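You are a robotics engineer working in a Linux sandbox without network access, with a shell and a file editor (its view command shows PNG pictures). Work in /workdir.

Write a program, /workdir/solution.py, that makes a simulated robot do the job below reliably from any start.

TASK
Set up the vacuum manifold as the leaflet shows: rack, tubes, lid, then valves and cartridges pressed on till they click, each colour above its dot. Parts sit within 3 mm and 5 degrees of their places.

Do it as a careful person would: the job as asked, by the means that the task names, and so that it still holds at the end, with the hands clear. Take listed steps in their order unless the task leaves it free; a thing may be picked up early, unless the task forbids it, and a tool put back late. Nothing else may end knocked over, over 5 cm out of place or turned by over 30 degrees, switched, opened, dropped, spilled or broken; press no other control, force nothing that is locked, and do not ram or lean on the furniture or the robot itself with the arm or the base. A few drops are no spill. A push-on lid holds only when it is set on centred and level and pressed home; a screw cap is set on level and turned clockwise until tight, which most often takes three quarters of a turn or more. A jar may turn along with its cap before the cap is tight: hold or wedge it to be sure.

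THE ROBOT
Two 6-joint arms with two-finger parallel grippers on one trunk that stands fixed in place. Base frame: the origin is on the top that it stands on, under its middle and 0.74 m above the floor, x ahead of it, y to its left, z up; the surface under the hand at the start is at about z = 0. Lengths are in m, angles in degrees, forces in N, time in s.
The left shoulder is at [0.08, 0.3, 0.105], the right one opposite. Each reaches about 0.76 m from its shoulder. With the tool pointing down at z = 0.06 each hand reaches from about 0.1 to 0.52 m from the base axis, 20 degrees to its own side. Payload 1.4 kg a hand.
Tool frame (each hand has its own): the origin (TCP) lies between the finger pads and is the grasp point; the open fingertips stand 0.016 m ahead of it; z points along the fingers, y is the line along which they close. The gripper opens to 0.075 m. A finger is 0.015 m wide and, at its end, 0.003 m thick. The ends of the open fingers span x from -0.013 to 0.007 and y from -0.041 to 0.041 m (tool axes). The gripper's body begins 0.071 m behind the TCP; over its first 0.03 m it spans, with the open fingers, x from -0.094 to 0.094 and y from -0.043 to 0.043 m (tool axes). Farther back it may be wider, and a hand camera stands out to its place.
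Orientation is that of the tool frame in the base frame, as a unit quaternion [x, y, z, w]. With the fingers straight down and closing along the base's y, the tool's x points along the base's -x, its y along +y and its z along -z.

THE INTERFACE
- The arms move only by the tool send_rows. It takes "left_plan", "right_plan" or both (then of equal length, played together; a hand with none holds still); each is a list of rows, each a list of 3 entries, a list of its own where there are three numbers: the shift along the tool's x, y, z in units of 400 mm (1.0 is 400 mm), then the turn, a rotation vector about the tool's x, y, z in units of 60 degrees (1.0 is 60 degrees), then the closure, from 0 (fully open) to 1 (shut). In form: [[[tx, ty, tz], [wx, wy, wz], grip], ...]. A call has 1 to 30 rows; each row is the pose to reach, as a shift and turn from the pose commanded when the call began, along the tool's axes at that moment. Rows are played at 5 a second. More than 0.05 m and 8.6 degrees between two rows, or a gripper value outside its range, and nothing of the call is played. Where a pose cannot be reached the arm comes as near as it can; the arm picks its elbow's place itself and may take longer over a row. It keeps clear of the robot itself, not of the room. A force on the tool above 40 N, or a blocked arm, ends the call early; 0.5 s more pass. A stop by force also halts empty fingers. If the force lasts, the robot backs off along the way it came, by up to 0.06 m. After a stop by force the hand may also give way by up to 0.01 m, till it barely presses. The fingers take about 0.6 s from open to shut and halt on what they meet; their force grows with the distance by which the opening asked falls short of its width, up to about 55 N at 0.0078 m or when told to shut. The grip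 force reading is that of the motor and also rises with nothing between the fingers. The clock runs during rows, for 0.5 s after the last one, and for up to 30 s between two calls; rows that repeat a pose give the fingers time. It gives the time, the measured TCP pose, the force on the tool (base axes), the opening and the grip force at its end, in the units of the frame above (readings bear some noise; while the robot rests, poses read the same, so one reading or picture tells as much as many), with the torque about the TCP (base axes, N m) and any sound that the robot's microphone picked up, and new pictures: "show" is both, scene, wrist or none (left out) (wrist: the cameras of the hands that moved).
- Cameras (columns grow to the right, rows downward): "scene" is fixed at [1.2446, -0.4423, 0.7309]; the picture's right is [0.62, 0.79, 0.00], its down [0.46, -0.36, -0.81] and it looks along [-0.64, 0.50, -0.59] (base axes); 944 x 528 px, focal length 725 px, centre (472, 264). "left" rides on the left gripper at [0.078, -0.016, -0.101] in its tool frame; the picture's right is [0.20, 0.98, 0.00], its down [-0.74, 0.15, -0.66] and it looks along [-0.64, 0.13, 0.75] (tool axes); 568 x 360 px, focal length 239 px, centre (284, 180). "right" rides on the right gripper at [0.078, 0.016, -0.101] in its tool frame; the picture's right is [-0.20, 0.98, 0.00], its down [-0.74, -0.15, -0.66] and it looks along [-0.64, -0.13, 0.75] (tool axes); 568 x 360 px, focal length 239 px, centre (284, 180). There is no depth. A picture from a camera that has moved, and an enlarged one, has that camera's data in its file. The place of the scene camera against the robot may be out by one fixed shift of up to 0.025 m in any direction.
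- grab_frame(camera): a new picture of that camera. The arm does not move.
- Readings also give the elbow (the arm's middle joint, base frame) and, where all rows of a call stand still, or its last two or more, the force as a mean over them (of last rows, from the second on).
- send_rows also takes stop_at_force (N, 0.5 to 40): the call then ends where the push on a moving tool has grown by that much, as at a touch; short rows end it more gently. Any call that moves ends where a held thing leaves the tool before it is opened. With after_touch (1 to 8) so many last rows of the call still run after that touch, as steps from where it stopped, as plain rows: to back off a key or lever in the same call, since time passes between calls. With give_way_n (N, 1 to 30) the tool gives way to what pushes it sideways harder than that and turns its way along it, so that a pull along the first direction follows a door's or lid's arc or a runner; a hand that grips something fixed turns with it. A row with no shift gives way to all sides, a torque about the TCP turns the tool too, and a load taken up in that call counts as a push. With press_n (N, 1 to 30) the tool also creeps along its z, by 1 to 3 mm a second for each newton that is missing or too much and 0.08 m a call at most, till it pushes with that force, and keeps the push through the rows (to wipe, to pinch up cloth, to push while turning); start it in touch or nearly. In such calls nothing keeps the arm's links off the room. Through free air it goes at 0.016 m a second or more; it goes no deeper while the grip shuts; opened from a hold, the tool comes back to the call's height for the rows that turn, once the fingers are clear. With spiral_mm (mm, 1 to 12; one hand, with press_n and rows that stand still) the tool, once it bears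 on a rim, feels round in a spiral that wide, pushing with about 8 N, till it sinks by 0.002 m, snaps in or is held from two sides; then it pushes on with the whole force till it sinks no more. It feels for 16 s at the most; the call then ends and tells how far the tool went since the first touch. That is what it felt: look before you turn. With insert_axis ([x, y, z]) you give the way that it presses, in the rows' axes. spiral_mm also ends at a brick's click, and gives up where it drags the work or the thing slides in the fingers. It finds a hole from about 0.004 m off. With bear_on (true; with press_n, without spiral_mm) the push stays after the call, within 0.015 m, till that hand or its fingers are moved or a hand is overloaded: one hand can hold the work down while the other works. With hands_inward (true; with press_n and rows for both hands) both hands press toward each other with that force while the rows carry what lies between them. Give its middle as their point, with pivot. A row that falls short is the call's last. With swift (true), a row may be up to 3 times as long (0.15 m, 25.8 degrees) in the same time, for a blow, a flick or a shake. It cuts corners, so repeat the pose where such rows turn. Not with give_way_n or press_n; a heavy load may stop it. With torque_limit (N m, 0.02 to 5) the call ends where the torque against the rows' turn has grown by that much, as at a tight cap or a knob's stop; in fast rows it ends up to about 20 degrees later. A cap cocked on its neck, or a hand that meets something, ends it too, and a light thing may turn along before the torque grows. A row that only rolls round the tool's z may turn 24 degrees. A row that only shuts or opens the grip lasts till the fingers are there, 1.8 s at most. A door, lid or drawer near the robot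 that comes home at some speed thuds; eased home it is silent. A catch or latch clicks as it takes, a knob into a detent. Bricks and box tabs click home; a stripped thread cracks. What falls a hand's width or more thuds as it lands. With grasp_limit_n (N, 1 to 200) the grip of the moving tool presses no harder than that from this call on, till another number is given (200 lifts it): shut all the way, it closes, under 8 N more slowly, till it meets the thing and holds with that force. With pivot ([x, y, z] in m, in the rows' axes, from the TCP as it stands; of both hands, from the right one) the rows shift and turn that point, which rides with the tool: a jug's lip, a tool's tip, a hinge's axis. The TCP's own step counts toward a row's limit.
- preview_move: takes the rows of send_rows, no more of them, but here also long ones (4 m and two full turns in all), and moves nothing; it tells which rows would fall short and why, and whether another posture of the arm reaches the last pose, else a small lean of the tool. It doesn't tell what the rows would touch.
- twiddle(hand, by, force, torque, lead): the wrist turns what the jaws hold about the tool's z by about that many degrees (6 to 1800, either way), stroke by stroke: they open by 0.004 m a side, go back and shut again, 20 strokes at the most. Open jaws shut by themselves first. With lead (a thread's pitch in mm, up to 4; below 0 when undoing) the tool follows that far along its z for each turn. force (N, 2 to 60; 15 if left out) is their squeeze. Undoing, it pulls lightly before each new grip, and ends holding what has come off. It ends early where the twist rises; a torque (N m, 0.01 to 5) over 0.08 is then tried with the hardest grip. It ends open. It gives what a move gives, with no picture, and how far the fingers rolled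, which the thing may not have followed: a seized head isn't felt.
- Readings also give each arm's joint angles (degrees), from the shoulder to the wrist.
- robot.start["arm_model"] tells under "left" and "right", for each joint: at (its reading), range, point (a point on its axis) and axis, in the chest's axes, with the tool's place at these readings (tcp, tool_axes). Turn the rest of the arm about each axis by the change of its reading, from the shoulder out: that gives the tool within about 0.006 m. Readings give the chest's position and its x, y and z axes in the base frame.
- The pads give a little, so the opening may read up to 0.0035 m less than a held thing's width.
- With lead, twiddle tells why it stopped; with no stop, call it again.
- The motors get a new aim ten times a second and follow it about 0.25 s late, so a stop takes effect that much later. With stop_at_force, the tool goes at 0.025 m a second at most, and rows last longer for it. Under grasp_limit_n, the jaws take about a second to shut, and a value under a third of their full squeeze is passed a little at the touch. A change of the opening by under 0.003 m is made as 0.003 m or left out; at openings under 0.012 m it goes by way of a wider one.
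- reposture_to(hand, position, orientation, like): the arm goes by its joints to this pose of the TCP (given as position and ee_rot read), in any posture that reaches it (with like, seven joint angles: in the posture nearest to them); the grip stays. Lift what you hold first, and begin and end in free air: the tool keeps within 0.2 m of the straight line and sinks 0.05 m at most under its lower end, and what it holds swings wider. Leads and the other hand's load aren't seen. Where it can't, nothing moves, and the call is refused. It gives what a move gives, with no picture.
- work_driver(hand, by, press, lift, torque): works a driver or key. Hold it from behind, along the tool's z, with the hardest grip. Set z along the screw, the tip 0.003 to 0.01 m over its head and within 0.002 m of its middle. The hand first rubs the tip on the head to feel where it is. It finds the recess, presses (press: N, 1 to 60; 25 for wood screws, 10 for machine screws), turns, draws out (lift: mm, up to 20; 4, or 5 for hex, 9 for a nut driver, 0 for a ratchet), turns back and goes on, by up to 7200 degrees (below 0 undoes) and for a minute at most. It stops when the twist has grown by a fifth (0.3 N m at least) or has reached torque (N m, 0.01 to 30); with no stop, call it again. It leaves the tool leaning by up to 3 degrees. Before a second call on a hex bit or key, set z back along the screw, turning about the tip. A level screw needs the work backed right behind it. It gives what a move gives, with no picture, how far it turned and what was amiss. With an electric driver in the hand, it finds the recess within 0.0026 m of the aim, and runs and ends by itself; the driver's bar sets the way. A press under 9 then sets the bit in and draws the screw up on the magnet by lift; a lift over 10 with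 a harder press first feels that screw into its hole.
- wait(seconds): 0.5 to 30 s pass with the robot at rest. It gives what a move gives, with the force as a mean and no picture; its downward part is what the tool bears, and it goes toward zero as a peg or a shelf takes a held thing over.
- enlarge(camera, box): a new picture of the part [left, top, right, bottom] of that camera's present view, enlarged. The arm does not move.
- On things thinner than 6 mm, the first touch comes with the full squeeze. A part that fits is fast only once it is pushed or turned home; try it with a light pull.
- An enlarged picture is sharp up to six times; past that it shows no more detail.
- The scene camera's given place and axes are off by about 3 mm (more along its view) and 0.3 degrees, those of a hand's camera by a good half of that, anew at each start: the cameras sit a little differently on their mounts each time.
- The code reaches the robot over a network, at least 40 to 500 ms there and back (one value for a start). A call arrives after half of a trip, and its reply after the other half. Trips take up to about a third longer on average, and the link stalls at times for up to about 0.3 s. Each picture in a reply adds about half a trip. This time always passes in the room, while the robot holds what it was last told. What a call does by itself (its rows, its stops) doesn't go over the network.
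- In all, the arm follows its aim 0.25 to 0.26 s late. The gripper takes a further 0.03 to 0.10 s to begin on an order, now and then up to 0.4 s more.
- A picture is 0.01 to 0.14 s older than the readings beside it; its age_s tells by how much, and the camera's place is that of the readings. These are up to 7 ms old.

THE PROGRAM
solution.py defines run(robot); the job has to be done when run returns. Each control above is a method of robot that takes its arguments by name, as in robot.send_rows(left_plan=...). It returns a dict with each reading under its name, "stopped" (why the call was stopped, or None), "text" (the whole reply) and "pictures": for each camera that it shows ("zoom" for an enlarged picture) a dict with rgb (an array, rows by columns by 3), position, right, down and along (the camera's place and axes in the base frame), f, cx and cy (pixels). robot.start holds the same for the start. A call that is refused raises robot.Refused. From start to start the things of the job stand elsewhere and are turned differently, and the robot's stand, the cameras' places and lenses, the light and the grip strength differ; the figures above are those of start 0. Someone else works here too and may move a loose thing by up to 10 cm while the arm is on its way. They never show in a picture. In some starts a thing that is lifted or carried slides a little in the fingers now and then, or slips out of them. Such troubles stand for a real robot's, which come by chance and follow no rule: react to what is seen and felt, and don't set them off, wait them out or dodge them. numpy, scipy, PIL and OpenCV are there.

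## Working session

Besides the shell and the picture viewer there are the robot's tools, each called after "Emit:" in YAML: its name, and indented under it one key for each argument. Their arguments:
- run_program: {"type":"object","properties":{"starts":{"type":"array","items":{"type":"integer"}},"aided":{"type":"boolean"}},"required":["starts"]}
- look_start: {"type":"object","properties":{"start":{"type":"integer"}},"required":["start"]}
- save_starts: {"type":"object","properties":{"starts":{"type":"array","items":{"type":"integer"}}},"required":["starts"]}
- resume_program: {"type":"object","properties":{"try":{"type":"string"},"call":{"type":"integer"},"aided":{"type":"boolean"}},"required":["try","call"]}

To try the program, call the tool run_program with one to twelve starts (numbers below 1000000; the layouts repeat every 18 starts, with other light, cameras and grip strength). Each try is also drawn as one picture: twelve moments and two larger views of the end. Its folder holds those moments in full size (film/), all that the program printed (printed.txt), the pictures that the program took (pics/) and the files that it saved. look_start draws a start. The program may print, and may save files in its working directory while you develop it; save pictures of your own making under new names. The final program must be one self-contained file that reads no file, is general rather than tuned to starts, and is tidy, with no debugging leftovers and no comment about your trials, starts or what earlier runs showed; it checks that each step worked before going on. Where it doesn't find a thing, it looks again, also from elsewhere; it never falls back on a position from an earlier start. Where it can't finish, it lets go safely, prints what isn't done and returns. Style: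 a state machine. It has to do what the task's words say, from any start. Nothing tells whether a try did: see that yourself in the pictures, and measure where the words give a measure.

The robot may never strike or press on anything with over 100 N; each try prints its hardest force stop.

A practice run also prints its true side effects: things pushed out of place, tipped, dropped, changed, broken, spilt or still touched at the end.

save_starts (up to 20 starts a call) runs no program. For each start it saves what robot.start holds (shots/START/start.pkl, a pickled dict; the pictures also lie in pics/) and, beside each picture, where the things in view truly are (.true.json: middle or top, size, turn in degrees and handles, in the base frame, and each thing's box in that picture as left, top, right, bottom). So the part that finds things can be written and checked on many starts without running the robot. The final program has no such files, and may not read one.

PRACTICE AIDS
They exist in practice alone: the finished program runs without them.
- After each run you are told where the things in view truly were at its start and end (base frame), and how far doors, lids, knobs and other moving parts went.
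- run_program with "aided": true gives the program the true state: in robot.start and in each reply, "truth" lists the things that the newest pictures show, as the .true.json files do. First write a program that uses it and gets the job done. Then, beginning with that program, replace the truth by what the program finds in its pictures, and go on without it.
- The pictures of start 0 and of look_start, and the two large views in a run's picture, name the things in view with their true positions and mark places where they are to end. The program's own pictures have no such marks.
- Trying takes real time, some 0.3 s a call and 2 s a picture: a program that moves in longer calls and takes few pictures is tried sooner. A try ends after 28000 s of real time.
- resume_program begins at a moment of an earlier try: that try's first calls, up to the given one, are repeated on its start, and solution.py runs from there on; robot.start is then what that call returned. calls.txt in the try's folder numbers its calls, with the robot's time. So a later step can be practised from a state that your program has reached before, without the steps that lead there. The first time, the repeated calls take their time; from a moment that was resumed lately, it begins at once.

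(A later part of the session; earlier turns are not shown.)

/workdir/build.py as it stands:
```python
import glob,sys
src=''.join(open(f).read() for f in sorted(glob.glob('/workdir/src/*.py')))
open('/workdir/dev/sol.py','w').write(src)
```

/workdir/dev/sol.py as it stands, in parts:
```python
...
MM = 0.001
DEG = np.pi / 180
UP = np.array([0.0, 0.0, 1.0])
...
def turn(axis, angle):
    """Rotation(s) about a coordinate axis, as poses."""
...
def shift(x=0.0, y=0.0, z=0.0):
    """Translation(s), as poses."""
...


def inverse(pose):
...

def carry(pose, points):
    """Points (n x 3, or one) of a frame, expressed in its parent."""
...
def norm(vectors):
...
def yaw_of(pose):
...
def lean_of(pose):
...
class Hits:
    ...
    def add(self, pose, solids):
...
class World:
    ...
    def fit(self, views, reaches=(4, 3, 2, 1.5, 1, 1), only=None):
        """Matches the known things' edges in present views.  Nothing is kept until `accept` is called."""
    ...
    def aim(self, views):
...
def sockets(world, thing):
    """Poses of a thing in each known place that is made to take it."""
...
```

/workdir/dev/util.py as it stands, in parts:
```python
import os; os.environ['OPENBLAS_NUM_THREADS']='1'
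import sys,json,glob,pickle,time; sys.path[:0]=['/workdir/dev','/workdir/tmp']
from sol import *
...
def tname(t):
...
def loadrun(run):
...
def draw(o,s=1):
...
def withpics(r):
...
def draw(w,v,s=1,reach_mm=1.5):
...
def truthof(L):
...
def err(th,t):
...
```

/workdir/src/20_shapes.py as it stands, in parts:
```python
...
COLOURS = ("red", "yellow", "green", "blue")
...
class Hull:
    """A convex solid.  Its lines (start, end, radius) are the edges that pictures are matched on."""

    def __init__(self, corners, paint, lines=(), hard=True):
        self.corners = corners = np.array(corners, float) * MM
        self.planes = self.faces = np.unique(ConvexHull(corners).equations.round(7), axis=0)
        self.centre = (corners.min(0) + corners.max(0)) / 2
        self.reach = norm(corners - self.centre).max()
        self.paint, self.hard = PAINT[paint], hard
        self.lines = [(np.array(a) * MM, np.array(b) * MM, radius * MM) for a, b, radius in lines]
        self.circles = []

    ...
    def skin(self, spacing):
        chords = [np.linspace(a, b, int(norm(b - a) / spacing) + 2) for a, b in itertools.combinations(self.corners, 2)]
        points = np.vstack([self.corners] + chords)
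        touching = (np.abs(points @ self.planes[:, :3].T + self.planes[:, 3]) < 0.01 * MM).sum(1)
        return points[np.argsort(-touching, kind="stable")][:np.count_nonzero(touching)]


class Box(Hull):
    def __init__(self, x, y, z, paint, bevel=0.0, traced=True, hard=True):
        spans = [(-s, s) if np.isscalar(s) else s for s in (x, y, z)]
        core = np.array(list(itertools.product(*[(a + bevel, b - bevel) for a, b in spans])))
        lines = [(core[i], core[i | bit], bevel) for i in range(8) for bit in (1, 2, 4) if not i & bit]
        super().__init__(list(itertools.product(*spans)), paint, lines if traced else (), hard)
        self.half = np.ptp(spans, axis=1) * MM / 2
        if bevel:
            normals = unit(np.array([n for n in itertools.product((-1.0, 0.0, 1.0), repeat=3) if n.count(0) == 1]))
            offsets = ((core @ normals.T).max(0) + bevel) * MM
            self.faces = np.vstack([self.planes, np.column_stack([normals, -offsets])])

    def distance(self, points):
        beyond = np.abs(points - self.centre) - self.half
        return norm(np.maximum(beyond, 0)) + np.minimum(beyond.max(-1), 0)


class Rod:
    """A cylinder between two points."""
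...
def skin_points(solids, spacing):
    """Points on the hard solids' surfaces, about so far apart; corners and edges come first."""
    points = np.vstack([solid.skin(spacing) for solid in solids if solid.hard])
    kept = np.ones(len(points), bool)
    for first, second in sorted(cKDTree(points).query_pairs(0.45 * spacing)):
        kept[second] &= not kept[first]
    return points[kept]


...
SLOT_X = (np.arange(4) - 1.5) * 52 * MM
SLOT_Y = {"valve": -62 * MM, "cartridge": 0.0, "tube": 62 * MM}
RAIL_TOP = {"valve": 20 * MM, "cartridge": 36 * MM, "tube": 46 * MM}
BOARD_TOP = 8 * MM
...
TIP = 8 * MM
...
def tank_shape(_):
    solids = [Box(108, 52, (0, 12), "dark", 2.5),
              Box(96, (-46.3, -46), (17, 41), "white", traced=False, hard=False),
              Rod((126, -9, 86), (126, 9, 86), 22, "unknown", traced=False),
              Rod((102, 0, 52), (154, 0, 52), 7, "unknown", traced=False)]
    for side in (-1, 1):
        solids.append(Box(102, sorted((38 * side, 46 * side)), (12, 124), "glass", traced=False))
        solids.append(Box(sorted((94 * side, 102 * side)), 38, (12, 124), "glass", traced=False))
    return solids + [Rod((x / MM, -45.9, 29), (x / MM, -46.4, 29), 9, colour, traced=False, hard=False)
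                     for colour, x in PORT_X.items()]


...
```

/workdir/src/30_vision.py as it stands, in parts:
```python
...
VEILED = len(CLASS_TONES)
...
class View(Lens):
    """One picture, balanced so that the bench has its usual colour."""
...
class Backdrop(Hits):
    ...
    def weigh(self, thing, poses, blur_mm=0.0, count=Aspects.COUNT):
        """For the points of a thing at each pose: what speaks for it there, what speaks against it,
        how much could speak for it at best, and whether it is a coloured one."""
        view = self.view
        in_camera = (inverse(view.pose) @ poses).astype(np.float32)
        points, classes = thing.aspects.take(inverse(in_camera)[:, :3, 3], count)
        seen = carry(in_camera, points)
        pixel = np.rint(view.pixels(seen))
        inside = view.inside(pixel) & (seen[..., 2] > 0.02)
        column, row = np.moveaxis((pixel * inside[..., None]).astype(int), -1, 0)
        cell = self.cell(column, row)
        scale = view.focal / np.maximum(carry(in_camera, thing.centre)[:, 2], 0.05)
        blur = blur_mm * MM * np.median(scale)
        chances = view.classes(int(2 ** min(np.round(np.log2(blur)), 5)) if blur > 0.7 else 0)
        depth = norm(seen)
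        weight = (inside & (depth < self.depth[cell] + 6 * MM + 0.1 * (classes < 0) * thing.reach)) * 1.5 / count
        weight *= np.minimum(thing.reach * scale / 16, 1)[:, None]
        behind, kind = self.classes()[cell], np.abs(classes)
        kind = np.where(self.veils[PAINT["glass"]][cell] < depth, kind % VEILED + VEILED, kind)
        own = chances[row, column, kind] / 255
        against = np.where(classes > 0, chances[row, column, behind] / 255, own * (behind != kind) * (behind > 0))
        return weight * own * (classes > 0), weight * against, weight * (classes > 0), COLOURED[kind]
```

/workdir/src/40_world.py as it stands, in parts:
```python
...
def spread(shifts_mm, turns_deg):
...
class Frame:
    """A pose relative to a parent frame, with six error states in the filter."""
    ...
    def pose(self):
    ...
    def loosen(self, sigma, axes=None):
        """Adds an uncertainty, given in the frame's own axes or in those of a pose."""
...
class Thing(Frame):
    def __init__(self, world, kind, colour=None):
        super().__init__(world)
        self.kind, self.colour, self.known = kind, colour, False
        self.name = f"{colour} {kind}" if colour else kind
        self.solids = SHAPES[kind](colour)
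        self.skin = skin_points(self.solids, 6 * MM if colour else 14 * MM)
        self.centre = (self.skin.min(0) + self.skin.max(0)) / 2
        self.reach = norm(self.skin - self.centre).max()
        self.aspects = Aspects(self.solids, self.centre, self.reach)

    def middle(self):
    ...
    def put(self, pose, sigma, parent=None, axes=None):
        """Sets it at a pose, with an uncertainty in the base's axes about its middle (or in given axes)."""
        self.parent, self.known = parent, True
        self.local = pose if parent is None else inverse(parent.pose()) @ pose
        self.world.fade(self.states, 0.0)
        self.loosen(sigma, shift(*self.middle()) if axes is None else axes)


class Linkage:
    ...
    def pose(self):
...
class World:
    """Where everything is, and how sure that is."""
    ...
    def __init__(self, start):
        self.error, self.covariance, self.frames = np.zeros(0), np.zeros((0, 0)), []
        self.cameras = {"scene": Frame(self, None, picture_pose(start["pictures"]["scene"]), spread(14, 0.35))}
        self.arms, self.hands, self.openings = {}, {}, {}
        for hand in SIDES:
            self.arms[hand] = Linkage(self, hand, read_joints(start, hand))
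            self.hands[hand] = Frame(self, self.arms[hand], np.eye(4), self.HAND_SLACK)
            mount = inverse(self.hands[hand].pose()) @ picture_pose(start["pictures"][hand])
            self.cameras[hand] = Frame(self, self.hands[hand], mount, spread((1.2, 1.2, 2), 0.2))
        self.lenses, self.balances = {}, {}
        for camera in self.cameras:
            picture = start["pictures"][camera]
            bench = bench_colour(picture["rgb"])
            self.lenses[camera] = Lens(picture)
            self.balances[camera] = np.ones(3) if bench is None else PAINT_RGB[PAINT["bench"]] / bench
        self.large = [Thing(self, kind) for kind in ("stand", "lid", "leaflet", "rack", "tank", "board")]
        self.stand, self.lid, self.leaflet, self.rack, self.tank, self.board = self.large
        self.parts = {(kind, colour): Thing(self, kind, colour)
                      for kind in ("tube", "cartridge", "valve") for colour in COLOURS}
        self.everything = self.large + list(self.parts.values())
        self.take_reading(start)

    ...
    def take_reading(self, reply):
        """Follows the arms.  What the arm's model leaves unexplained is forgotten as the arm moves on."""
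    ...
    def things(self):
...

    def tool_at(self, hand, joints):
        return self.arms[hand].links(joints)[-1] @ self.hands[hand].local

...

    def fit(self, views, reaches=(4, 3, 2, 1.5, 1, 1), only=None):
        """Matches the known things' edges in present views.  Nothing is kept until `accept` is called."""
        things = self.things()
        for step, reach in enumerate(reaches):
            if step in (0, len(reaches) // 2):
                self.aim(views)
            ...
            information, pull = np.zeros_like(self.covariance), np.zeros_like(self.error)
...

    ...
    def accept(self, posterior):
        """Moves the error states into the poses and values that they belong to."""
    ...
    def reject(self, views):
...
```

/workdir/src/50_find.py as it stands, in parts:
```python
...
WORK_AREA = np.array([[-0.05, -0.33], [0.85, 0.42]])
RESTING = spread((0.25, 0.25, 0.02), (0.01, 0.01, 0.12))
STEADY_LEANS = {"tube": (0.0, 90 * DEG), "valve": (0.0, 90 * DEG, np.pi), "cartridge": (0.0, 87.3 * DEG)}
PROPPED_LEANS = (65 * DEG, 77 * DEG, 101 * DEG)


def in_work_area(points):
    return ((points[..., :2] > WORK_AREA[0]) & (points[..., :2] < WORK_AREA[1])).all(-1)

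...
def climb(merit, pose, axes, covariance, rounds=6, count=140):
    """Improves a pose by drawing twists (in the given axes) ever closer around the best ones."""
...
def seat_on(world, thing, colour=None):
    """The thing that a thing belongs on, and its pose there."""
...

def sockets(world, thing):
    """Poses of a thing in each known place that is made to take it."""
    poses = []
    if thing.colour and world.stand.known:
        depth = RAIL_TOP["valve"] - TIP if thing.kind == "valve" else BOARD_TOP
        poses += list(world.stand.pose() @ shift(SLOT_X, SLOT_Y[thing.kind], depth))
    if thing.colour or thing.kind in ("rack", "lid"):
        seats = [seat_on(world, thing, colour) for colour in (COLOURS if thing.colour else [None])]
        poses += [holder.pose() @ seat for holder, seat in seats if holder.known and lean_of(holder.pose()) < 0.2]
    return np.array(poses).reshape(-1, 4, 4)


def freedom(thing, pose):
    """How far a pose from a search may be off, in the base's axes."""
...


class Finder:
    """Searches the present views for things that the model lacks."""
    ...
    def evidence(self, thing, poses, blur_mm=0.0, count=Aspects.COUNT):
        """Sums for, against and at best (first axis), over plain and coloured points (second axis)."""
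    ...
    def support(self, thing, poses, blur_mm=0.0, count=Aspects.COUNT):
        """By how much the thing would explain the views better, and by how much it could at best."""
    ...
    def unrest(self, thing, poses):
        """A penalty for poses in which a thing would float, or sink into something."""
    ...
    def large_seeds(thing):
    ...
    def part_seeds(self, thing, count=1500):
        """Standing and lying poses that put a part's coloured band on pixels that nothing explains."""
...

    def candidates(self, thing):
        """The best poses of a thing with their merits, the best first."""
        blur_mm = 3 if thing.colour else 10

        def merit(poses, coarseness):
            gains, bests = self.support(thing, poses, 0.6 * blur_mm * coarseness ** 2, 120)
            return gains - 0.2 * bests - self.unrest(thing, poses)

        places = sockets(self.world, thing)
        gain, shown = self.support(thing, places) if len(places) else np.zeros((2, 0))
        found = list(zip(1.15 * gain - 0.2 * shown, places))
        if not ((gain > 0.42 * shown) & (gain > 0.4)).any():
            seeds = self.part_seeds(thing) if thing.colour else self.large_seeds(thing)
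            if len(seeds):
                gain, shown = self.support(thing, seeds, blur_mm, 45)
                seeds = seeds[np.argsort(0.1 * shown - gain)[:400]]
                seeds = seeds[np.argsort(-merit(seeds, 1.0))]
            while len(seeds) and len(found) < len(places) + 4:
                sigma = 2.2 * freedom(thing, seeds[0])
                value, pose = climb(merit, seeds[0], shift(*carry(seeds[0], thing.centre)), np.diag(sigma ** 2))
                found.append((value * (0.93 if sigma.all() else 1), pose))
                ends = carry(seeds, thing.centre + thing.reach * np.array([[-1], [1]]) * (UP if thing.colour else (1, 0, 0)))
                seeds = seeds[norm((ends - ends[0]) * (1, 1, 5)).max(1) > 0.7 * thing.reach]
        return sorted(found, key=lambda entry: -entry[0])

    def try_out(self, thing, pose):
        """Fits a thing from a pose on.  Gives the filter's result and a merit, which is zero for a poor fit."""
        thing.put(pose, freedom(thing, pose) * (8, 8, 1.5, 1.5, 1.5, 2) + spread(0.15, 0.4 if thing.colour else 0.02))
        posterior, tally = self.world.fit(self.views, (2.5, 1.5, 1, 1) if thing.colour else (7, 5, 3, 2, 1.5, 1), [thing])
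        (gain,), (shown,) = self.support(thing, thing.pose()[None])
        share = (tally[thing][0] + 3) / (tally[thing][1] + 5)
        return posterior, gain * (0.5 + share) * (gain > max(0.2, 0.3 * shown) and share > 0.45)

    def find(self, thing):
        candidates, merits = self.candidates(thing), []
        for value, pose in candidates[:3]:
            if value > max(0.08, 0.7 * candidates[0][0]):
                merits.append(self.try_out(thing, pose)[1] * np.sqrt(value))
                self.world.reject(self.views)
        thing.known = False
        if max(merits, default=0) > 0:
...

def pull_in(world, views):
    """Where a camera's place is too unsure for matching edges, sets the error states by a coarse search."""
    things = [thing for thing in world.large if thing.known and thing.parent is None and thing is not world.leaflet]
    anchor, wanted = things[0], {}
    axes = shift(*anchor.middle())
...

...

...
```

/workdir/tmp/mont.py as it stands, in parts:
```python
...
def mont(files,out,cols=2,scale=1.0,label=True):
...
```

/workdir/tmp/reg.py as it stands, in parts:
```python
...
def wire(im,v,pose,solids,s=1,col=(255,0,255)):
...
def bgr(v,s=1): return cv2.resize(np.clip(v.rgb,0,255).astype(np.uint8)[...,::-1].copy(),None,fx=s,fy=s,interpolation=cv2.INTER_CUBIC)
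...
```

View /workdir/tmp/m.png

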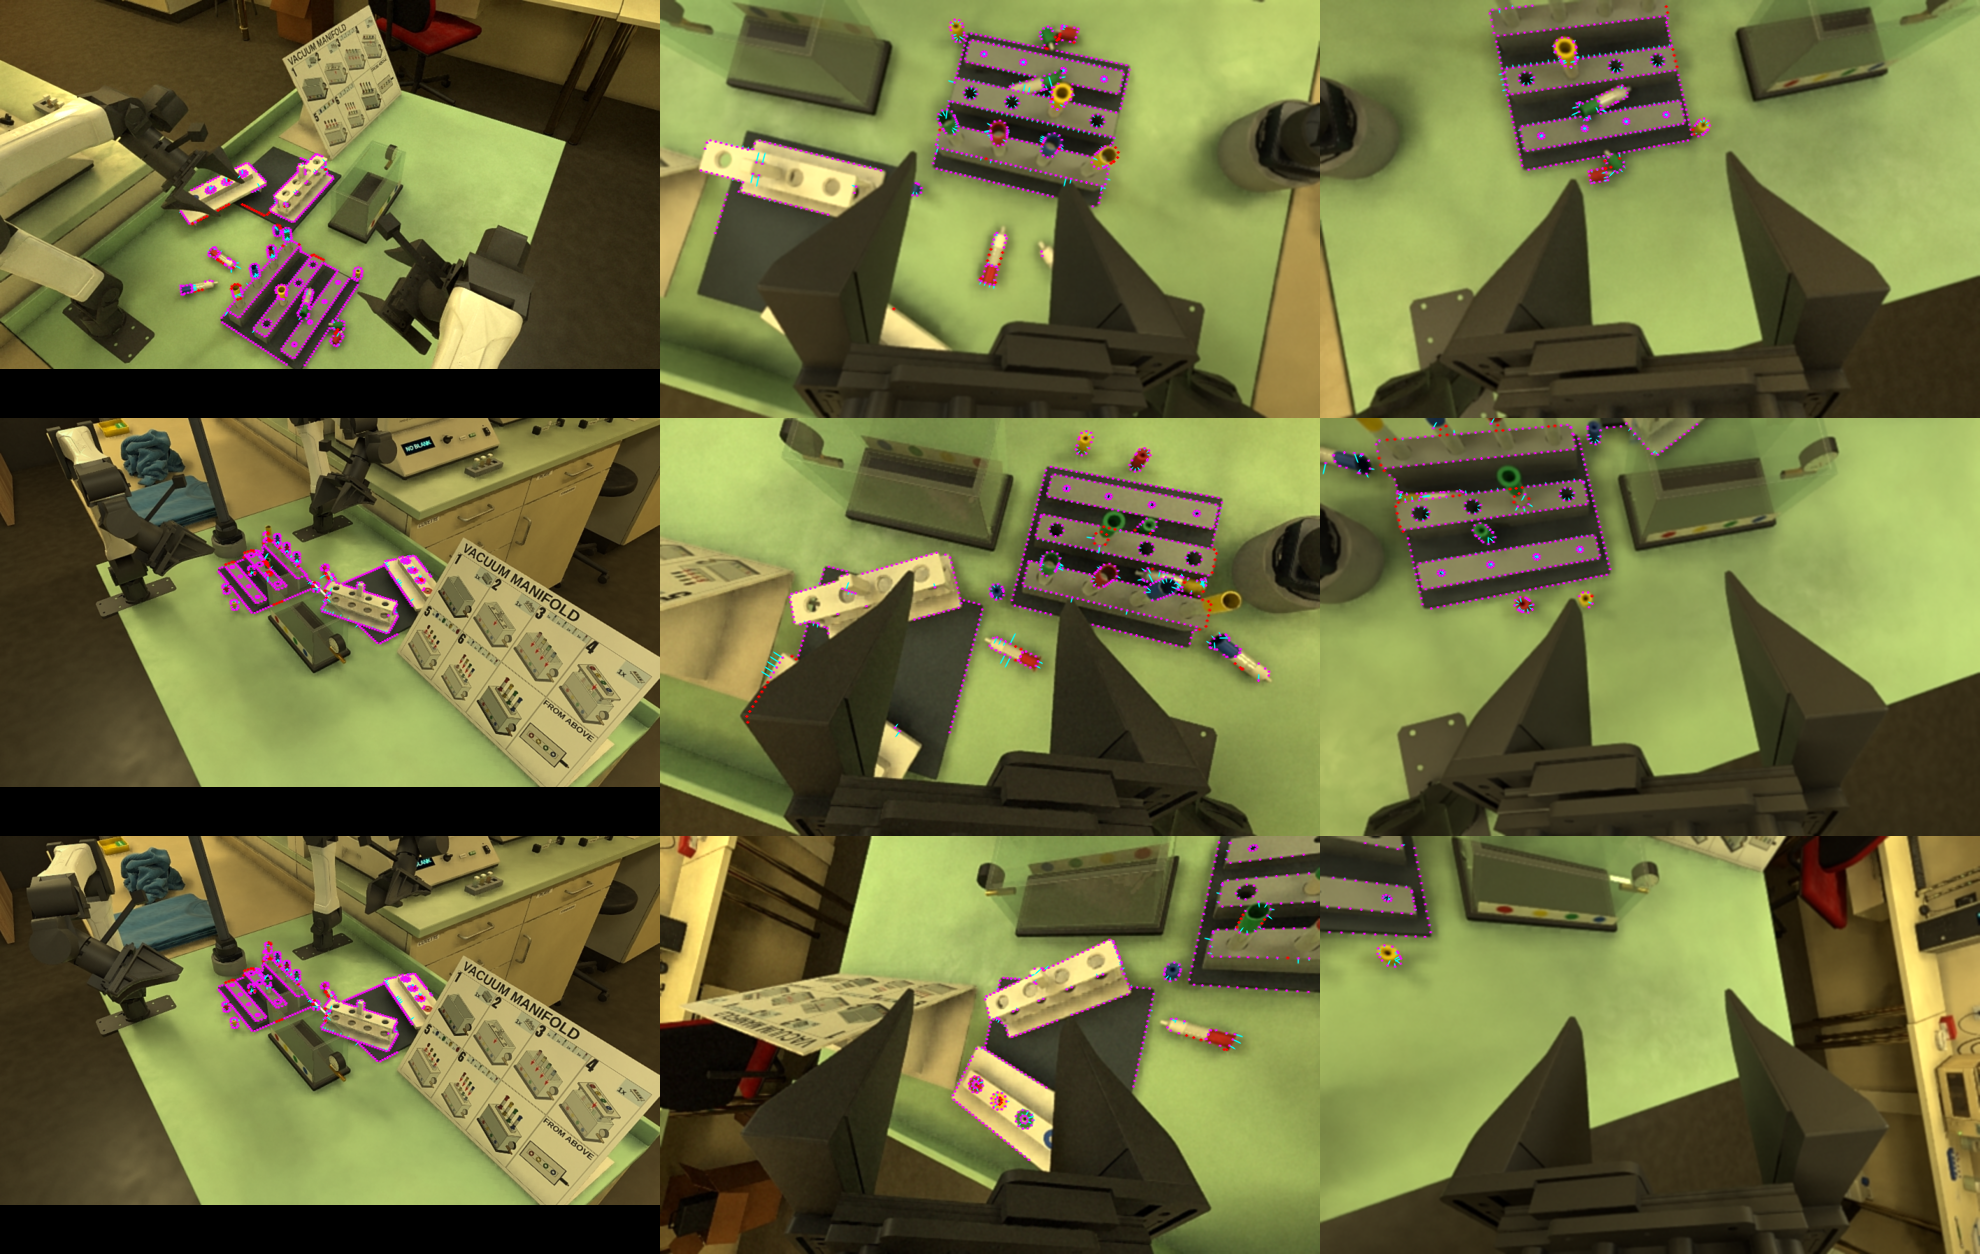

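```bash
cd /workdir && python3 - <<'E'
s=open('src/20_shapes.py').read()
s=s.replace('''              Rod((126, -9, 86), (126, 9, 86), 22, "unknown", traced=False),
''','''              Box(96, (-46, -45.8), (17, 41), "unknown", traced=False, hard=False),
              Rod((126, -9, 86), (126, 9, 86), 22, "hand"),
              Rod((126, -9.05, 86), (126, -9, 86), 19.5, "white", traced=False, hard=False),
''').replace("Rod((x / MM, -45.9, 29)","Rod((x / MM, -46.1, 29)")
open('src/20_shapes.py','w').write(s)
s=open('src/30_vision.py').read()
s=s.replace('''        own = chances[row, column, kind] / 255
''','''        behind = np.where(kind > VEILED, behind % VEILED + VEILED * (behind > 0), behind)
        own = chances[row, column, kind] / 255
''')
open('src/30_vision.py','w').write(s)
s=open('src/50_find.py').read()
s=s.replace('''                gain, shown = self.support(thing, seeds, blur_mm, 45)
                seeds = seeds[np.argsort(0.1 * shown - gain)[:400]]
''','''                seeds = seeds[np.argsort(-self.support(thing, seeds, blur_mm, 45)[0])[:500]]
''')
open('src/50_find.py','w').write(s)
E
python3 build.py; python3 tmp/dims.py & cat > tmp/det3.py <<'E'
import sys; sys.path.insert(0,'/workdir/dev')
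from util import *
L=loadrun('006_start25'); R=[withpics(l['r']) for l in L]; T=truthof(L); w=World(R[0])
V=lambda r,c,k=None: View(c,r['pictures'][k or c],w.balances[c])
w.take_reading(R[3]); views=[V(R[3],c) for c in ('scene','left','right')]; w.aim(views)
Finder(w,views[:1]).find(w.stand); pull_in(w,views)
for r in (6,4,3,2,1.5,1,3,3,2,2,1,1):
    p,t=w.fit(views,(r,)); print(r,t[w.stand],err(w.stand,T['stand'])[0],[(inverse(w.stand.pose())@v.pose)[:3,3]/MM for v in views])
E
python3 tmp/det3.py; wait
```

```text
6 [ 696. 1024.] [12.67 -1.16  0.  ] [array([ 922.31, -402.99,  785.3 ]), array([ 88.62, 147.99, 362.02]), array([  75.07, -185.62,  365.96])]
4 [ 901. 1014.] [14.19 -1.2   0.01] [array([ 922.27, -403.  ,  785.27]), array([ 87.69, 148.09, 361.95]), array([  73.03, -185.89,  365.57])]
3 [ 905. 1018.] [14.33 -1.23  0.01] [array([ 922.25, -402.86,  785.23]), array([ 87.49, 148.14, 361.95]), array([  73.02, -185.87,  365.44])]
2 [ 904. 1018.] [14.4  -1.25  0.01] [array([ 922.23, -402.73,  785.17]), array([ 87.4 , 148.13, 362.  ]), array([  72.94, -185.83,  365.45])]
1.5 [ 904. 1018.] [14.41 -1.26  0.01] [array([ 922.2 , -402.68,  785.11]), array([ 87.37, 148.12, 362.03]), array([  72.92, -185.81,  365.48])]
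1 [ 905. 1018.] [14.43 -1.28  0.01] [array([ 922.19, -402.61,  785.05]), array([ 87.34, 148.1 , 362.09]), array([  72.85, -185.76,  365.53])]
3 [ 905. 1018.] [14.4  -1.23  0.01] [array([ 922.22, -402.86,  785.18]), array([ 87.36, 148.13, 362.03]), array([  72.97, -185.86,  365.43])]
3 [ 904. 1018.] [14.39 -1.22  0.01] [array([ 922.23, -402.82,  785.24]), array([ 87.39, 148.15, 361.97]), array([  73.02, -185.89,  365.39])]
2 [ 906. 1018.] [14.4  -1.24  0.01] [array([ 922.22, -402.72,  785.18]), array([ 87.35, 148.12, 362.05]), array([  72.99, -185.86,  365.42])]
2 [ 905. 1018.] [14.41 -1.24  0.01] [array([ 922.21, -402.73,  785.15]), array([ 87.37, 148.13, 362.01]), array([  72.97, -185.86,  365.43])]
1 [ 904. 1018.] [14.41 -1.27  0.01] [array([ 922.19, -402.62,  785.06]), array([ 87.34, 148.1 , 362.09]), array([  72.9 , -185.77,  365.51])]
1 [ 905. 1018.] [14.45 -1.29  0.01] [array([ 922.17, -402.63,  785.02]), array([ 87.3 , 148.08, 362.14]), array([  72.81, -185.74,  365.55])]
board 3 388 0.86 [-115.    0.    1.] [  0. 219.   1.] [-0.3  0.   0.3]
board 10 591 1.00 [   0. -115.    6.] [219.   0.   0.] [ 0.   0.5 -0.1]
board 15 684 0.61 [  0. 115.   7.] [219.   1.   1.] [ 0.   0.2 -0.6]
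board 22 552 0.99 [115.   0.   7.] [  0. 219.   1.] [-0.   0.  -1.1]
cartridge 4 621 0.99 [ 0.  0. 52.] [16. 16.  0.] [ 0.  -0.1 -1.2 -0. ]
cartridge 8 650 0.98 [ 0.  0. 72.] [21. 21.  0.] [-0.1 -0.1  0.5 -0. ]
cartridge 10 150 0.97 [ 0.  0. 46.] [15. 13. 10.] [-0.   0.3 -0.  -0.3]
cartridge 11 592 0.99 [ 0.  0. 52.] [15. 15.  0.] [ 0.1 -0.1 -1.3  0.1]
lid 6 710 0.80 [  0. -48.  29.] [199.   1.   1.] [ 0.   0.2 -0.9]
lid 7 335 0.97 [-103.    0.   35.] [ 1. 87.  1.] [0.1 0.  0.5]
lid 10 402 0.97 [  0. -48.  35.] [199.   1.   2.] [ 0.  -0.   0.6]
lid 13 489 0.81 [ 0. 48. 29.] [199.   1.   1.] [ 0.  -0.5 -1.7]
lid 20 98 0.70 [104.   0.  29.] [ 1. 87.  1.] [-0.9 -0.  -2. ]
lid 22 206 0.98 [104.   0.  35.] [ 1. 87.  2.] [-0.1 -0.   0.5]
lid 40 284 0.61 [-22.   0.  53.] [10. 10.  0.] [0.1 0.2 0.7 0.1]
rack 3 259 1.00 [-92.   0.   1.] [ 0. 66.  1.] [-0.1  0.   0.6]
rack 6 1510 0.99 [  0. -36.   1.] [178.   0.   1.] [-0.   0.   0.8]
rack 13 339 1.00 [-0. 36.  1.] [175.   0.   1.] [-0.  -0.   0.7]
rack 41 271 1.00 [ -0. -18.  60.] [176.   0.   0.] [ 0.  -0.6 -0.1]
rack 43 76 0.95 [ 0. 18. 55.] [176.   0.   0.] [ 0.  -0.9 -1. ]
rack 46 82 1.00 [91.  1. 55.] [ 0. 30.  0.] [-0.3  0.   0.4]
rack 49 142 0.96 [-7. -5. 79.] [ 1.  1. 31.] [ 0.4 -0.9  0. ]
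rack 66 62 0.63 [ 7. -6. 78.] [ 2.  1. 26.] [-0.2 -0.8  0. ]
rack 72 149 0.99 [ 7.  5. 83.] [ 1.  1. 23.] [-0.3  0.4  0. ]
rack 74 84 0.96 [-84. -12.  37.] [ 5.  5. 19.] [-0.7 -0.2  0. ]
rack 82 103 1.00 [ 85. -12.  37.] [ 1.  5. 24.] [ 0.6 -0.4 -0. ]
rack 86 92 1.00 [84. 14. 39.] [ 6.  2. 23.] [ 0.9 -0.1 -0. ]
stand 54 265 1.00 [-26.  -0.  36.] [17. 17.  0.] [-0.3  0.1  0.1 -0.5]
tank 25 156 0.69 [109.   0.  85.] [10. 16. 34.] [ 2.4  0.  -0.7  0.1]
tank 26 125 0.82 [143.  -0.  88.] [10. 15. 34.] [-2.  -0.  -1.   0.2]
tank 27 714 0.88 [126.   9.  86.] [44.  0. 44.] [-0.1 -0.9 -0.9 -1.8]
tank 28 492 0.70 [126.  -9.  86.] [44.  0. 44.] [ 0.2  0.5 -0.7 -2.1]
tube 4 1617 0.90 [ 0.  0. 74.] [16. 16.  0.] [-0.2  0.2  1.7 -0.8]
valve 4 1160 0.96 [0. 0. 8.] [16. 16.  0.] [-0.  -0.   0.4 -0.5]
```

```bash
cd /workdir && cat > tmp/sz.py <<'E'
import sys; sys.path.insert(0,'/workdir/dev')
from util import *
def show(n,T):
    x=[T[c+' tube']['centre'][0] if c+' tube' in T else np.nan for c in ('yellow','blue','red','green')]
    print(n,np.diff(x)*1000,*[(k[:3],[round(a*1000) for a in T[k]['size']]) for k in ('stand','tank','rack','lid','red tube','red valve','red cartridge') if k in T])
for run in sorted(glob.glob('runs/006*')): show(run[-2:],truthof(loadrun(run[5:])))
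for n in (0,7,8,14):
    T={}
    for f in glob.glob(f'shots/{n}/pics/*.true.json'):
        d=json.load(open(f)); d=d if isinstance(d,list) else d['things']
        T.update({tname(t):t for t in d})
    show(n,T)
E
python3 tmp/sz.py
```

```text
18 [52. 52. 52.] ('sta', [220, 190, 46]) ('tan', [262, 104, 124]) ('rac', [185, 73, 98]) ('lid', [208, 96, 53]) ('red', [16, 16, 100]) ('red', [16, 16, 29]) ('red', [21, 21, 74])
20 [52. 52. 52.] ('sta', [220, 190, 46]) ('tan', [262, 104, 124]) ('rac', [185, 73, 98]) ('lid', [208, 96, 53]) ('red', [16, 16, 100]) ('red', [16, 16, 29]) ('red', [21, 21, 74])
22 [52. 52. 52.] ('sta', [220, 190, 46]) ('tan', [262, 104, 124]) ('rac', [185, 73, 98]) ('lid', [208, 96, 53]) ('red', [16, 16, 100]) ('red', [16, 16, 29]) ('red', [21, 21, 74])
23 [52. 52. 52.] ('sta', [220, 190, 46]) ('tan', [262, 104, 124]) ('rac', [185, 73, 98]) ('lid', [208, 96, 53]) ('red', [16, 16, 100]) ('red', [16, 16, 29]) ('red', [21, 21, 74])
25 [52. 52. 52.] ('sta', [220, 190, 46]) ('tan', [262, 104, 124]) ('rac', [185, 73, 98]) ('lid', [208, 96, 53]) ('red', [16, 16, 100]) ('red', [16, 16, 29]) ('red', [21, 21, 74])
26 [52. 52. 52.] ('sta', [220, 190, 46]) ('tan', [262, 104, 124]) ('rac', [185, 73, 98]) ('lid', [208, 96, 53]) ('red', [16, 16, 100]) ('red', [16, 16, 29]) ('red', [21, 21, 74])
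27 [52. 52. 52.] ('sta', [220, 190, 46]) ('tan', [262, 104, 124]) ('rac', [185, 73, 98]) ('lid', [208, 96, 53]) ('red', [16, 16, 100]) ('red', [16, 16, 29]) ('red', [21, 21, 74])
28 [52. 52. 52.] ('sta', [220, 190, 46]) ('tan', [262, 104, 124]) ('rac', [185, 73, 98]) ('lid', [208, 96, 53]) ('red', [16, 16, 100]) ('red', [16, 16, 29]) ('red', [21, 21, 74])
29 [52. 52. 52.] ('sta', [220, 190, 46]) ('tan', [262, 104, 124]) ('rac', [185, 73, 98]) ('lid', [208, 96, 53]) ('red', [16, 16, 100]) ('red', [16, 16, 29]) ('red', [21, 21, 74])
30 [52. 52. 52.] ('sta', [220, 190, 46]) ('tan', [262, 104, 124]) ('rac', [185, 73, 98]) ('lid', [208, 96, 53]) ('red', [16, 16, 100]) ('red', [16, 16, 29]) ('red', [21, 21, 74])
32 [52. 52. 52.] ('sta', [220, 190, 46]) ('tan', [262, 104, 124]) ('rac', [185, 73, 98]) ('lid', [208, 96, 53]) ('red', [16, 16, 100]) ('red', [16, 16, 29]) ('red', [21, 21, 74])
35 [52. 52. 52.] ('sta', [220, 190, 46]) ('tan', [262, 104, 124]) ('rac', [185, 73, 98]) ('lid', [208, 96, 53]) ('red', [16, 16, 100]) ('red', [16, 16, 29]) ('red', [21, 21, 74])
0 [52. 52. 52.] ('tan', [262, 104, 124]) ('rac', [185, 73, 98]) ('lid', [208, 96, 53]) ('red', [16, 16, 100]) ('red', [16, 16, 29]) ('red', [21, 21, 74])
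7 [52. 52. 52.] ('tan', [262, 104, 124]) ('rac', [185, 73, 98]) ('lid', [208, 96, 53]) ('red', [16, 16, 100]) ('red', [16, 16, 29]) ('red', [21, 21, 74])
8 [52. 52. 52.] ('tan', [262, 104, 124]) ('rac', [185, 73, 98]) ('lid', [208, 96, 53]) ('red', [16, 16, 100]) ('red', [16, 16, 29]) ('red', [21, 21, 74])
14 [52. 52. 52.] ('tan', [262, 104, 124]) ('rac', [185, 73, 98]) ('lid', [208, 96, 53]) ('red', [16, 16, 100]) ('red', [16, 16, 29]) ('red', [21, 21, 74])
```

```bash
cd /workdir && cat >> tmp/det3.py <<'E'
from reg import *
ims=[]
for v in views[1:]:
    im=bgr(v,3); wire(im,v,w.stand.pose(),w.stand.solids,3)
    for P in sockets(w,w.parts['tube','red']): wire(im,v,P,w.parts['tube','red'].solids,3)
    ims.append(im[:650,800:] if v.camera=='left' else im[:650,:904])
mont(ims,'tmp/m.png',2)
E
python3 tmp/det3.py >/dev/null
```

```text
(no output)
```

View /workdir/tmp/m.png

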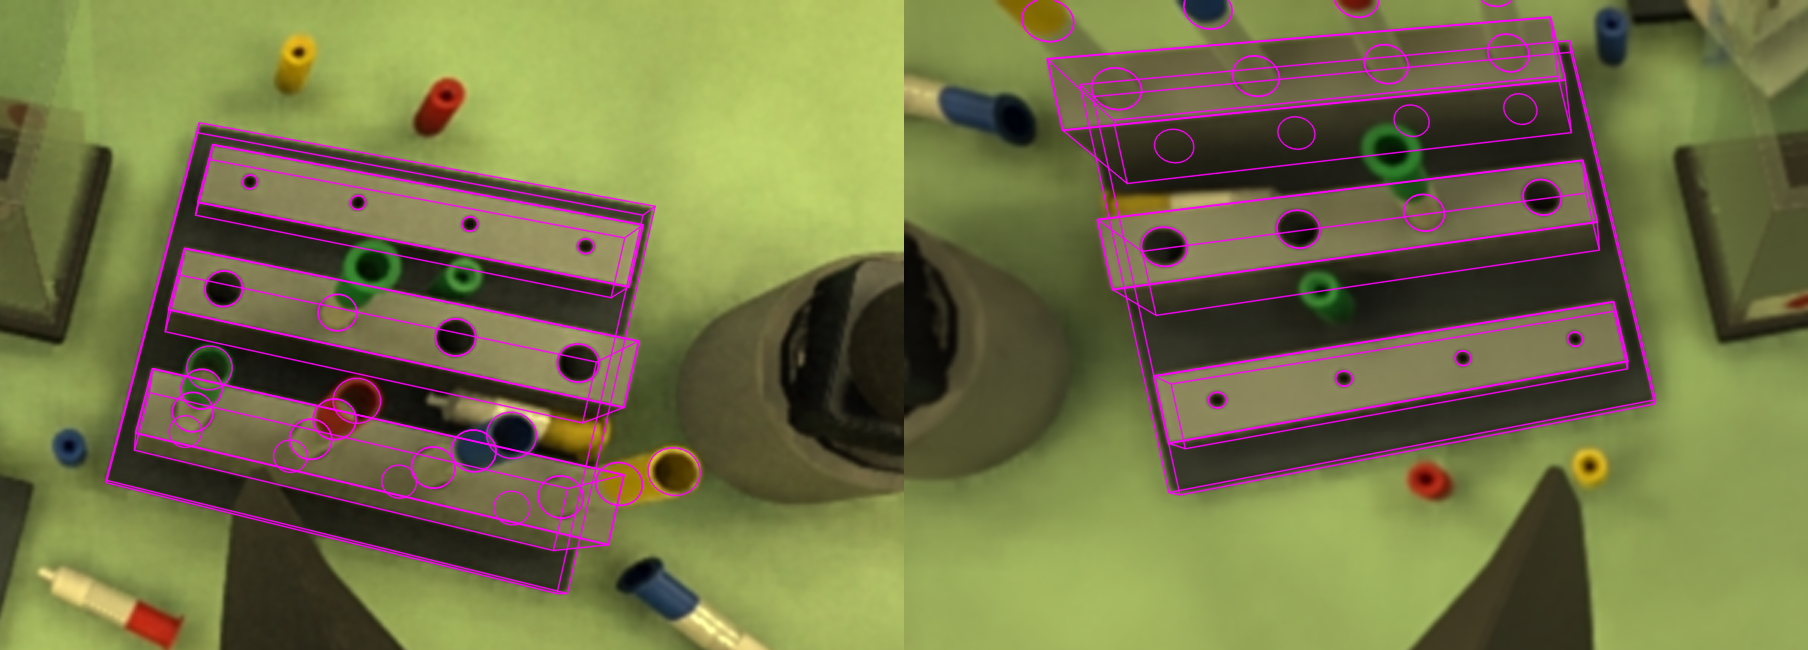

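```bash
cd /workdir && python3 - <<'E'
s=open('src/20_shapes.py').read()
s=s.replace('Rod((126, -9, 86), (126, 9, 86), 22, "hand")','Rod((126, -8, 85), (126, 8, 85), 20, "hand")').replace('Rod((126, -9.05, 86), (126, -9, 86), 19.5,','Rod((126, -8.05, 85), (126, -8, 85), 17.5,')
s=s.replace('52.5','51.5').replace('73.5','74.5')
s=s.replace('''        self.planes = self.faces = np.unique(ConvexHull(corners).equations.round(7), axis=0)
''','''        hull = ConvexHull(corners)
        self.triangles = corners[hull.simplices]
        self.planes = self.faces = np.unique(hull.equations.round(7), axis=0)
''')
a=s.index('        chords = ['); b=s.index('class Box')
s=s[:a]+'''        points = []
        for triangle in self.triangles:
            count = int(norm(triangle - np.roll(triangle, 1, 0)).max() / spacing) + 1
            u, v = np.triu_indices(count + 1)
            points += list(np.column_stack([u, v - u, count - v]) @ triangle / count)
        touching = (np.abs(points @ self.planes[:, :3].T + self.planes[:, 3]) < 0.01 * MM).sum(1)
        return np.array(points)[np.argsort(-touching, kind="stable")]


'''+s[b:]
s=s.replace('query_pairs(0.45 * spacing)','query_pairs(0.65 * spacing)')
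open('src/20_shapes.py','w').write(s)

s=open('src/40_world.py').read()
s=s.replace('''        super().__init__(world)
        self.kind, self.colour, self.known = kind, colour, False''','''        super().__init__(world)
        self.kind, self.colour, self.known = kind, colour, False''')
s=s.replace("6 * MM if colour else 14 * MM","5 * MM if colour else 12 * MM")
s=s.replace('''        self.parent, self.known = parent, True
        self.local = pose if parent is None else inverse(parent.pose()) @ pose
''','''        self.parent, self.known = parent or self.world.bench, True
        self.local = inverse(self.parent.pose()) @ pose
''')
s=s.replace('''        self.cameras = {"scene"''','''        self.bench = Frame(self, None, shift(0.3), spread((25, 25, 0), (0, 0, 1)))
        self.cameras = {"scene"''')
s=s.replace('''    def tool_at(self''','''    def in_hand(self, thing):
        return thing.parent in self.hands.values()

    def tool_at(self''')
open('src/40_world.py','w').write(s)

s=open('src/50_find.py').read()
a=s.index('def sockets'); b=s.index('def freedom')
s=s[:a]+'''def sockets(world, thing):
    """Each known place that is made to take a thing, as its holder and the thing's pose there."""
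    seats = []
    if thing.colour:
        depth = RAIL_TOP["valve"] - TIP if thing.kind == "valve" else BOARD_TOP
        seats += [(world.stand, seat) for seat in shift(SLOT_X, SLOT_Y[thing.kind], depth)]
        seats += [seat_on(world, thing, colour) for colour in COLOURS]
    elif thing.kind in ("rack", "lid"):
        seats += [(world.tank, seat_on(world, thing)[1] @ turn(2, yaw)) for yaw in (0, np.pi)]
    return [(holder, holder.pose() @ seat) for holder, seat in seats if holder.known and lean_of(holder.pose()) < 0.2]


'''+s[b:]
a=s.index('    def candidates('); b=s.index('def pull_in')
s=s[:a]+'''    def candidates(self, thing):
        """The best places of a thing, each as (merit, parent, pose), the best first."""
        blur_mm = 3 if thing.colour else 10

        def merit(poses, coarseness):
            gains, bests = self.support(thing, poses, 0.6 * blur_mm * coarseness ** 2, 120)
            return gains - 0.2 * bests - (0 if self.world.in_hand(thing) else self.unrest(thing, poses))

        if self.world.in_hand(thing):
            value, pose = climb(merit, thing.pose(), thing.parent.pose(), np.diag((4 * SLIDING) ** 2), 8, 300)
            return [(value, thing.parent, pose)]
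        found = []
        for holder, pose in sockets(self.world, thing):
            (gain,), (shown,) = self.support(thing, pose[None])
            if gain > max(0.55 * shown, 0.4):
                return [(gain, holder, pose)]
            found.append((1.2 * gain - 0.2 * shown, holder, pose))
        seeds = self.part_seeds(thing) if thing.colour else self.large_seeds(thing)
        if len(seeds):
            seeds = seeds[np.argsort(-self.support(thing, seeds, blur_mm, 45)[0])[:500]]
            seeds = seeds[np.argsort(-merit(seeds, 1.0))]
        if thing.parent:
            seeds = np.concatenate([thing.pose()[None], seeds])
        for _ in range(5):
            if not len(seeds):
                break
            sigma = 2.2 * freedom(thing, seeds[0])
            value, pose = climb(merit, seeds[0], shift(*carry(seeds[0], thing.centre)), np.diag(sigma ** 2))
            found.append((value * (0.85 if sigma.all() else 1), self.world.bench, pose))
            ends = carry(seeds, thing.centre + thing.reach * np.array([[-1], [1]]) * (UP if thing.colour else (1, 0, 0)))
            seeds = seeds[norm((ends - ends[0]) * (1, 1, 5)).max(1) > 0.7 * thing.reach]
        return sorted(found, key=lambda entry: -entry[0])

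    def try_out(self, thing, parent, pose):
        """Fits a thing from a pose on.  Gives the filter's result and a merit, which is zero for a poor fit."""
        if parent is self.world.bench:
            thing.put(pose, 1.5 * freedom(thing, pose) + spread(0.15, 0.4 if thing.colour else 0.02))
        elif isinstance(parent, Thing):
            thing.put(pose, SEATED[thing.kind], parent, pose)
        else:
            thing.put(pose, SLIDING + GRIPPED, parent, parent.pose())
        posterior, tally = self.world.fit(self.views, (2.5, 1.5, 1, 1) if thing.colour else (7, 5, 3, 2, 1.5, 1), [thing])
        (gain,), (shown,) = self.support(thing, thing.pose()[None])
        share = edge_share(tally[thing])
        return posterior, gain * (0.5 + share) * (gain > max(0.2, 0.3 * shown) and share > (0.4 if thing.colour else 0.55))

    def find(self, thing):
        world, candidates, merits = self.world, self.candidates(thing), []
        before = thing.parent, thing.local, world.covariance.copy()
        for value, parent, pose in candidates[:3]:
            if value > max(0.08, 0.7 * candidates[0][0]):
                merits.append(self.try_out(thing, parent, pose)[1] * value)
                world.reject(self.views)
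        (thing.parent, thing.local, world.covariance), thing.known = before, False
        if max(merits, default=0) > 0:
            world.accept(self.try_out(thing, *candidates[np.argmax(merits)][1:])[0])

    def include(self, thing):
        for backdrop in self.backdrops:
            backdrop.add(thing.pose(), thing.solids)

    def agreement(self, thing):
        """The share of a known thing that has its colours in the views; near one if little of it shows."""
        pro, _, shown = self.evidence(thing, thing.pose()[None])[:, 1 if thing.colour else 0:, 0].sum(1)
        return (pro + 0.12) / (shown + 0.12)


def edge_share(counts):
    return (counts[0] + 8) / (counts[1] + 11)


'''+s[b:]
s=s.replace('''thing.known and thing.parent is None and thing is not world.leaflet]
''','''thing.known and not world.in_hand(thing) and thing is not world.leaflet]
    if not things:
        return
''')
s=s.replace('''RESTING = spread((0.25, 0.25, 0.02), (0.01, 0.01, 0.12))
''','''RESTING = spread((0.25, 0.25, 0.02), (0.01, 0.01, 0.12))
GRIPPED = spread(0.15, 0.3)
SLIDING = spread((2, 0, 2), (0, 4, 0))
SEATED = {"rack": spread((1.2, 1.2, 0.3), (0.1, 0.1, 0.6)), "lid": spread((1, 1, 0.6), (0.2, 0.1, 0.5)),
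          "tube": spread((0.8, 0.8, 0.3), 0.8), "valve": spread((0.2, 0.2, 0.7), 0.5),
          "cartridge": spread((0.4, 0.4, 0.7), 0.8)}
''')
s+='''

def observe(world, views, doubted=()):
    """Brings the model up to date with present views.  Doubted things are searched for anew, and so is
    any thing that isn't where it was.  A thing that is plainly gone and not found becomes unknown."""
    world.aim(views)
    if not world.things():
        Finder(world, views[:1]).find(world.stand)
    for thing in world.things():
        if world.in_hand(thing):
            thing.loosen(SLIDING / 4, thing.parent.pose())
        elif thing.parent is world.bench:
            thing.loosen(RESTING, shift(*thing.middle()))
    pull_in(world, views)
    posterior, tally = world.fit(views)
    finder = Finder(world, views)
    agreement = {thing: finder.agreement(thing) for thing in world.things()}
    doubted = [thing for thing in world.things()
               if thing in doubted or agreement[thing] < 0.6 or edge_share(tally[thing]) < 0.5]
    if doubted:
        for thing in doubted:
            thing.known = False
        world.reject(views)
        pull_in(world, views)
        posterior, _ = world.fit(views)
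    world.accept(posterior)
    missing = [thing for thing in world.everything if not thing.known]
    finder = Finder(world, views) if missing else None
    for thing in missing:
        finder.find(thing)
        thing.known = thing.known or agreement.get(thing, 0) > 0.45 or world.in_hand(thing)
        if thing.known:
            finder.include(thing)
'''
open('src/50_find.py','w').write(s)
s=open('src/40_world.py').read()
s=s.replace('''("stand", "lid", "leaflet", "rack", "tank", "board")]
        self.stand, self.lid, self.leaflet, self.rack, self.tank,''','''("stand", "tank", "lid", "leaflet", "rack", "board")]
        self.stand, self.tank, self.lid, self.leaflet, self.rack,''').replace("reaches=(4, 3, 2, 1.5, 1, 1)","reaches=(6, 4, 3, 2, 1.5, 1)")
open('src/40_world.py','w').write(s)
E
cat > tmp/det.py <<'E'
import sys; sys.path.insert(0,'/workdir/dev')
from util import *
def survey(run,verbose=False):
    L=loadrun(run); R=[withpics(l['r']) for l in L]; T=truthof(L); w=World(R[0]); ts=[time.time()]
    V=lambda r,c,k=None: View(c,r['pictures'][k or c],w.balances[c]); out=[]; s=''
    for k in (3,5):
        w.take_reading(R[k]); views=[V(R[k],c) for c in ('scene','left','right')]
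        if k==5: views.append(V(R[6],'scene','zoom'))
        found.clear(); observe(w,views)
        ts.append(time.time()); s+=str([th.name for th in w.everything if not th.known])
        if verbose: out+=[draw(w,v,660/v.size[0]) for v in views[:3]]
    bad=[th.name+' %s %.0f'%(err(th,T[th.name])[0].round(),err(th,T[th.name])[1]) for th in w.everything if th.known and th.name in T and (norm(err(th,T[th.name])[0]-err(w.stand,T['stand'])[0]*[1,1,0])>3 or abs(err(th,T[th.name])[1])>5)]
    print(run[-2:],np.diff(ts),s,found,err(w.stand,T['stand'])[0].round(),bad,flush=True)
    for th in w.everything: th.aspects=None
    pickle.dump(w,open(f'tmp/w{run[-2:]}.pkl','wb'))
    return out
found=[]; oc=Finder.candidates
def cand(self,th):
    c=oc(self,th); found.append(th.name)
    if len(sys.argv)==2: print(th.name,*['%.2f %s %.0f %.0f;'%(m,(carry(P,th.centre)*1000).round(),lean_of(P)/DEG,yaw_of(P)/DEG) for m,_,P in c[:4]])
    return c
Finder.candidates=cand
if __name__=='__main__':
    for n in sys.argv[1:]: out=survey(f'006_start{n}',len(sys.argv)==2)
    if out: mont(out,"tmp/m.png",3)
E
python3 build.py; python3 tmp/det.py 18 20 22 23 25 26 & python3 tmp/det.py 27 28 29 30 32 35; wait
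```

```text
18 [11.83  2.07] [][] ['board'] [5. 1. 0.] ['board [ 4. 56. -0.] 0', 'green valve [ 4.  1. -0.] -10']
27 [11.98  1.83] ['board'][] ['board'] [-0. -2.  0.] []
20 [12.54  0.62] [][] [] [ 6. -2. -0.] ['red valve [ 6. -2.  1.] -25']
28 [13.11  2.51] ['green cartridge'][] ['yellow tube', 'green cartridge'] [-2.  0. -0.] ['yellow valve [-3.  1. -1.] -8']
22 [15.16  2.54] ['board'][] ['leaflet', 'board'] [ 4.  2. -0.] []
29 [14.49  2.  ] ['lid']['lid'] ['lid'] [ 1. -2. -0.] ['red valve [ 1. -2.  0.] -14']
30 [13.87  1.27] [][] ['yellow tube'] [-8. -0.  0.] []
23 [13.26  4.05] ['lid', 'board']['board'] ['lid', 'rack', 'board'] [ 7.  1. -0.] ['lid [10.  1. -2.] 0', 'rack [ 8.  6. -3.] 2']
25 [16.56  3.24] ['yellow tube'][] ['yellow tube', 'blue cartridge', 'blue valve'] [14. -3. -0.] ['board [13. 35. -0.] 0', 'blue cartridge [ 9. -1. -2.] 0', 'blue valve [13. -3. -1.] 6']
32 [23.58  2.02] ['board'][] ['board'] [-5.  1. -0.] []
35 [12.96  1.56] ['green cartridge']['green cartridge'] ['green cartridge'] [-1.  1.  0.] []
26 [19.39  3.73] ['lid', 'board', 'green cartridge'][] ['lid', 'board', 'green cartridge'] [-1.  6. -0.] []
```

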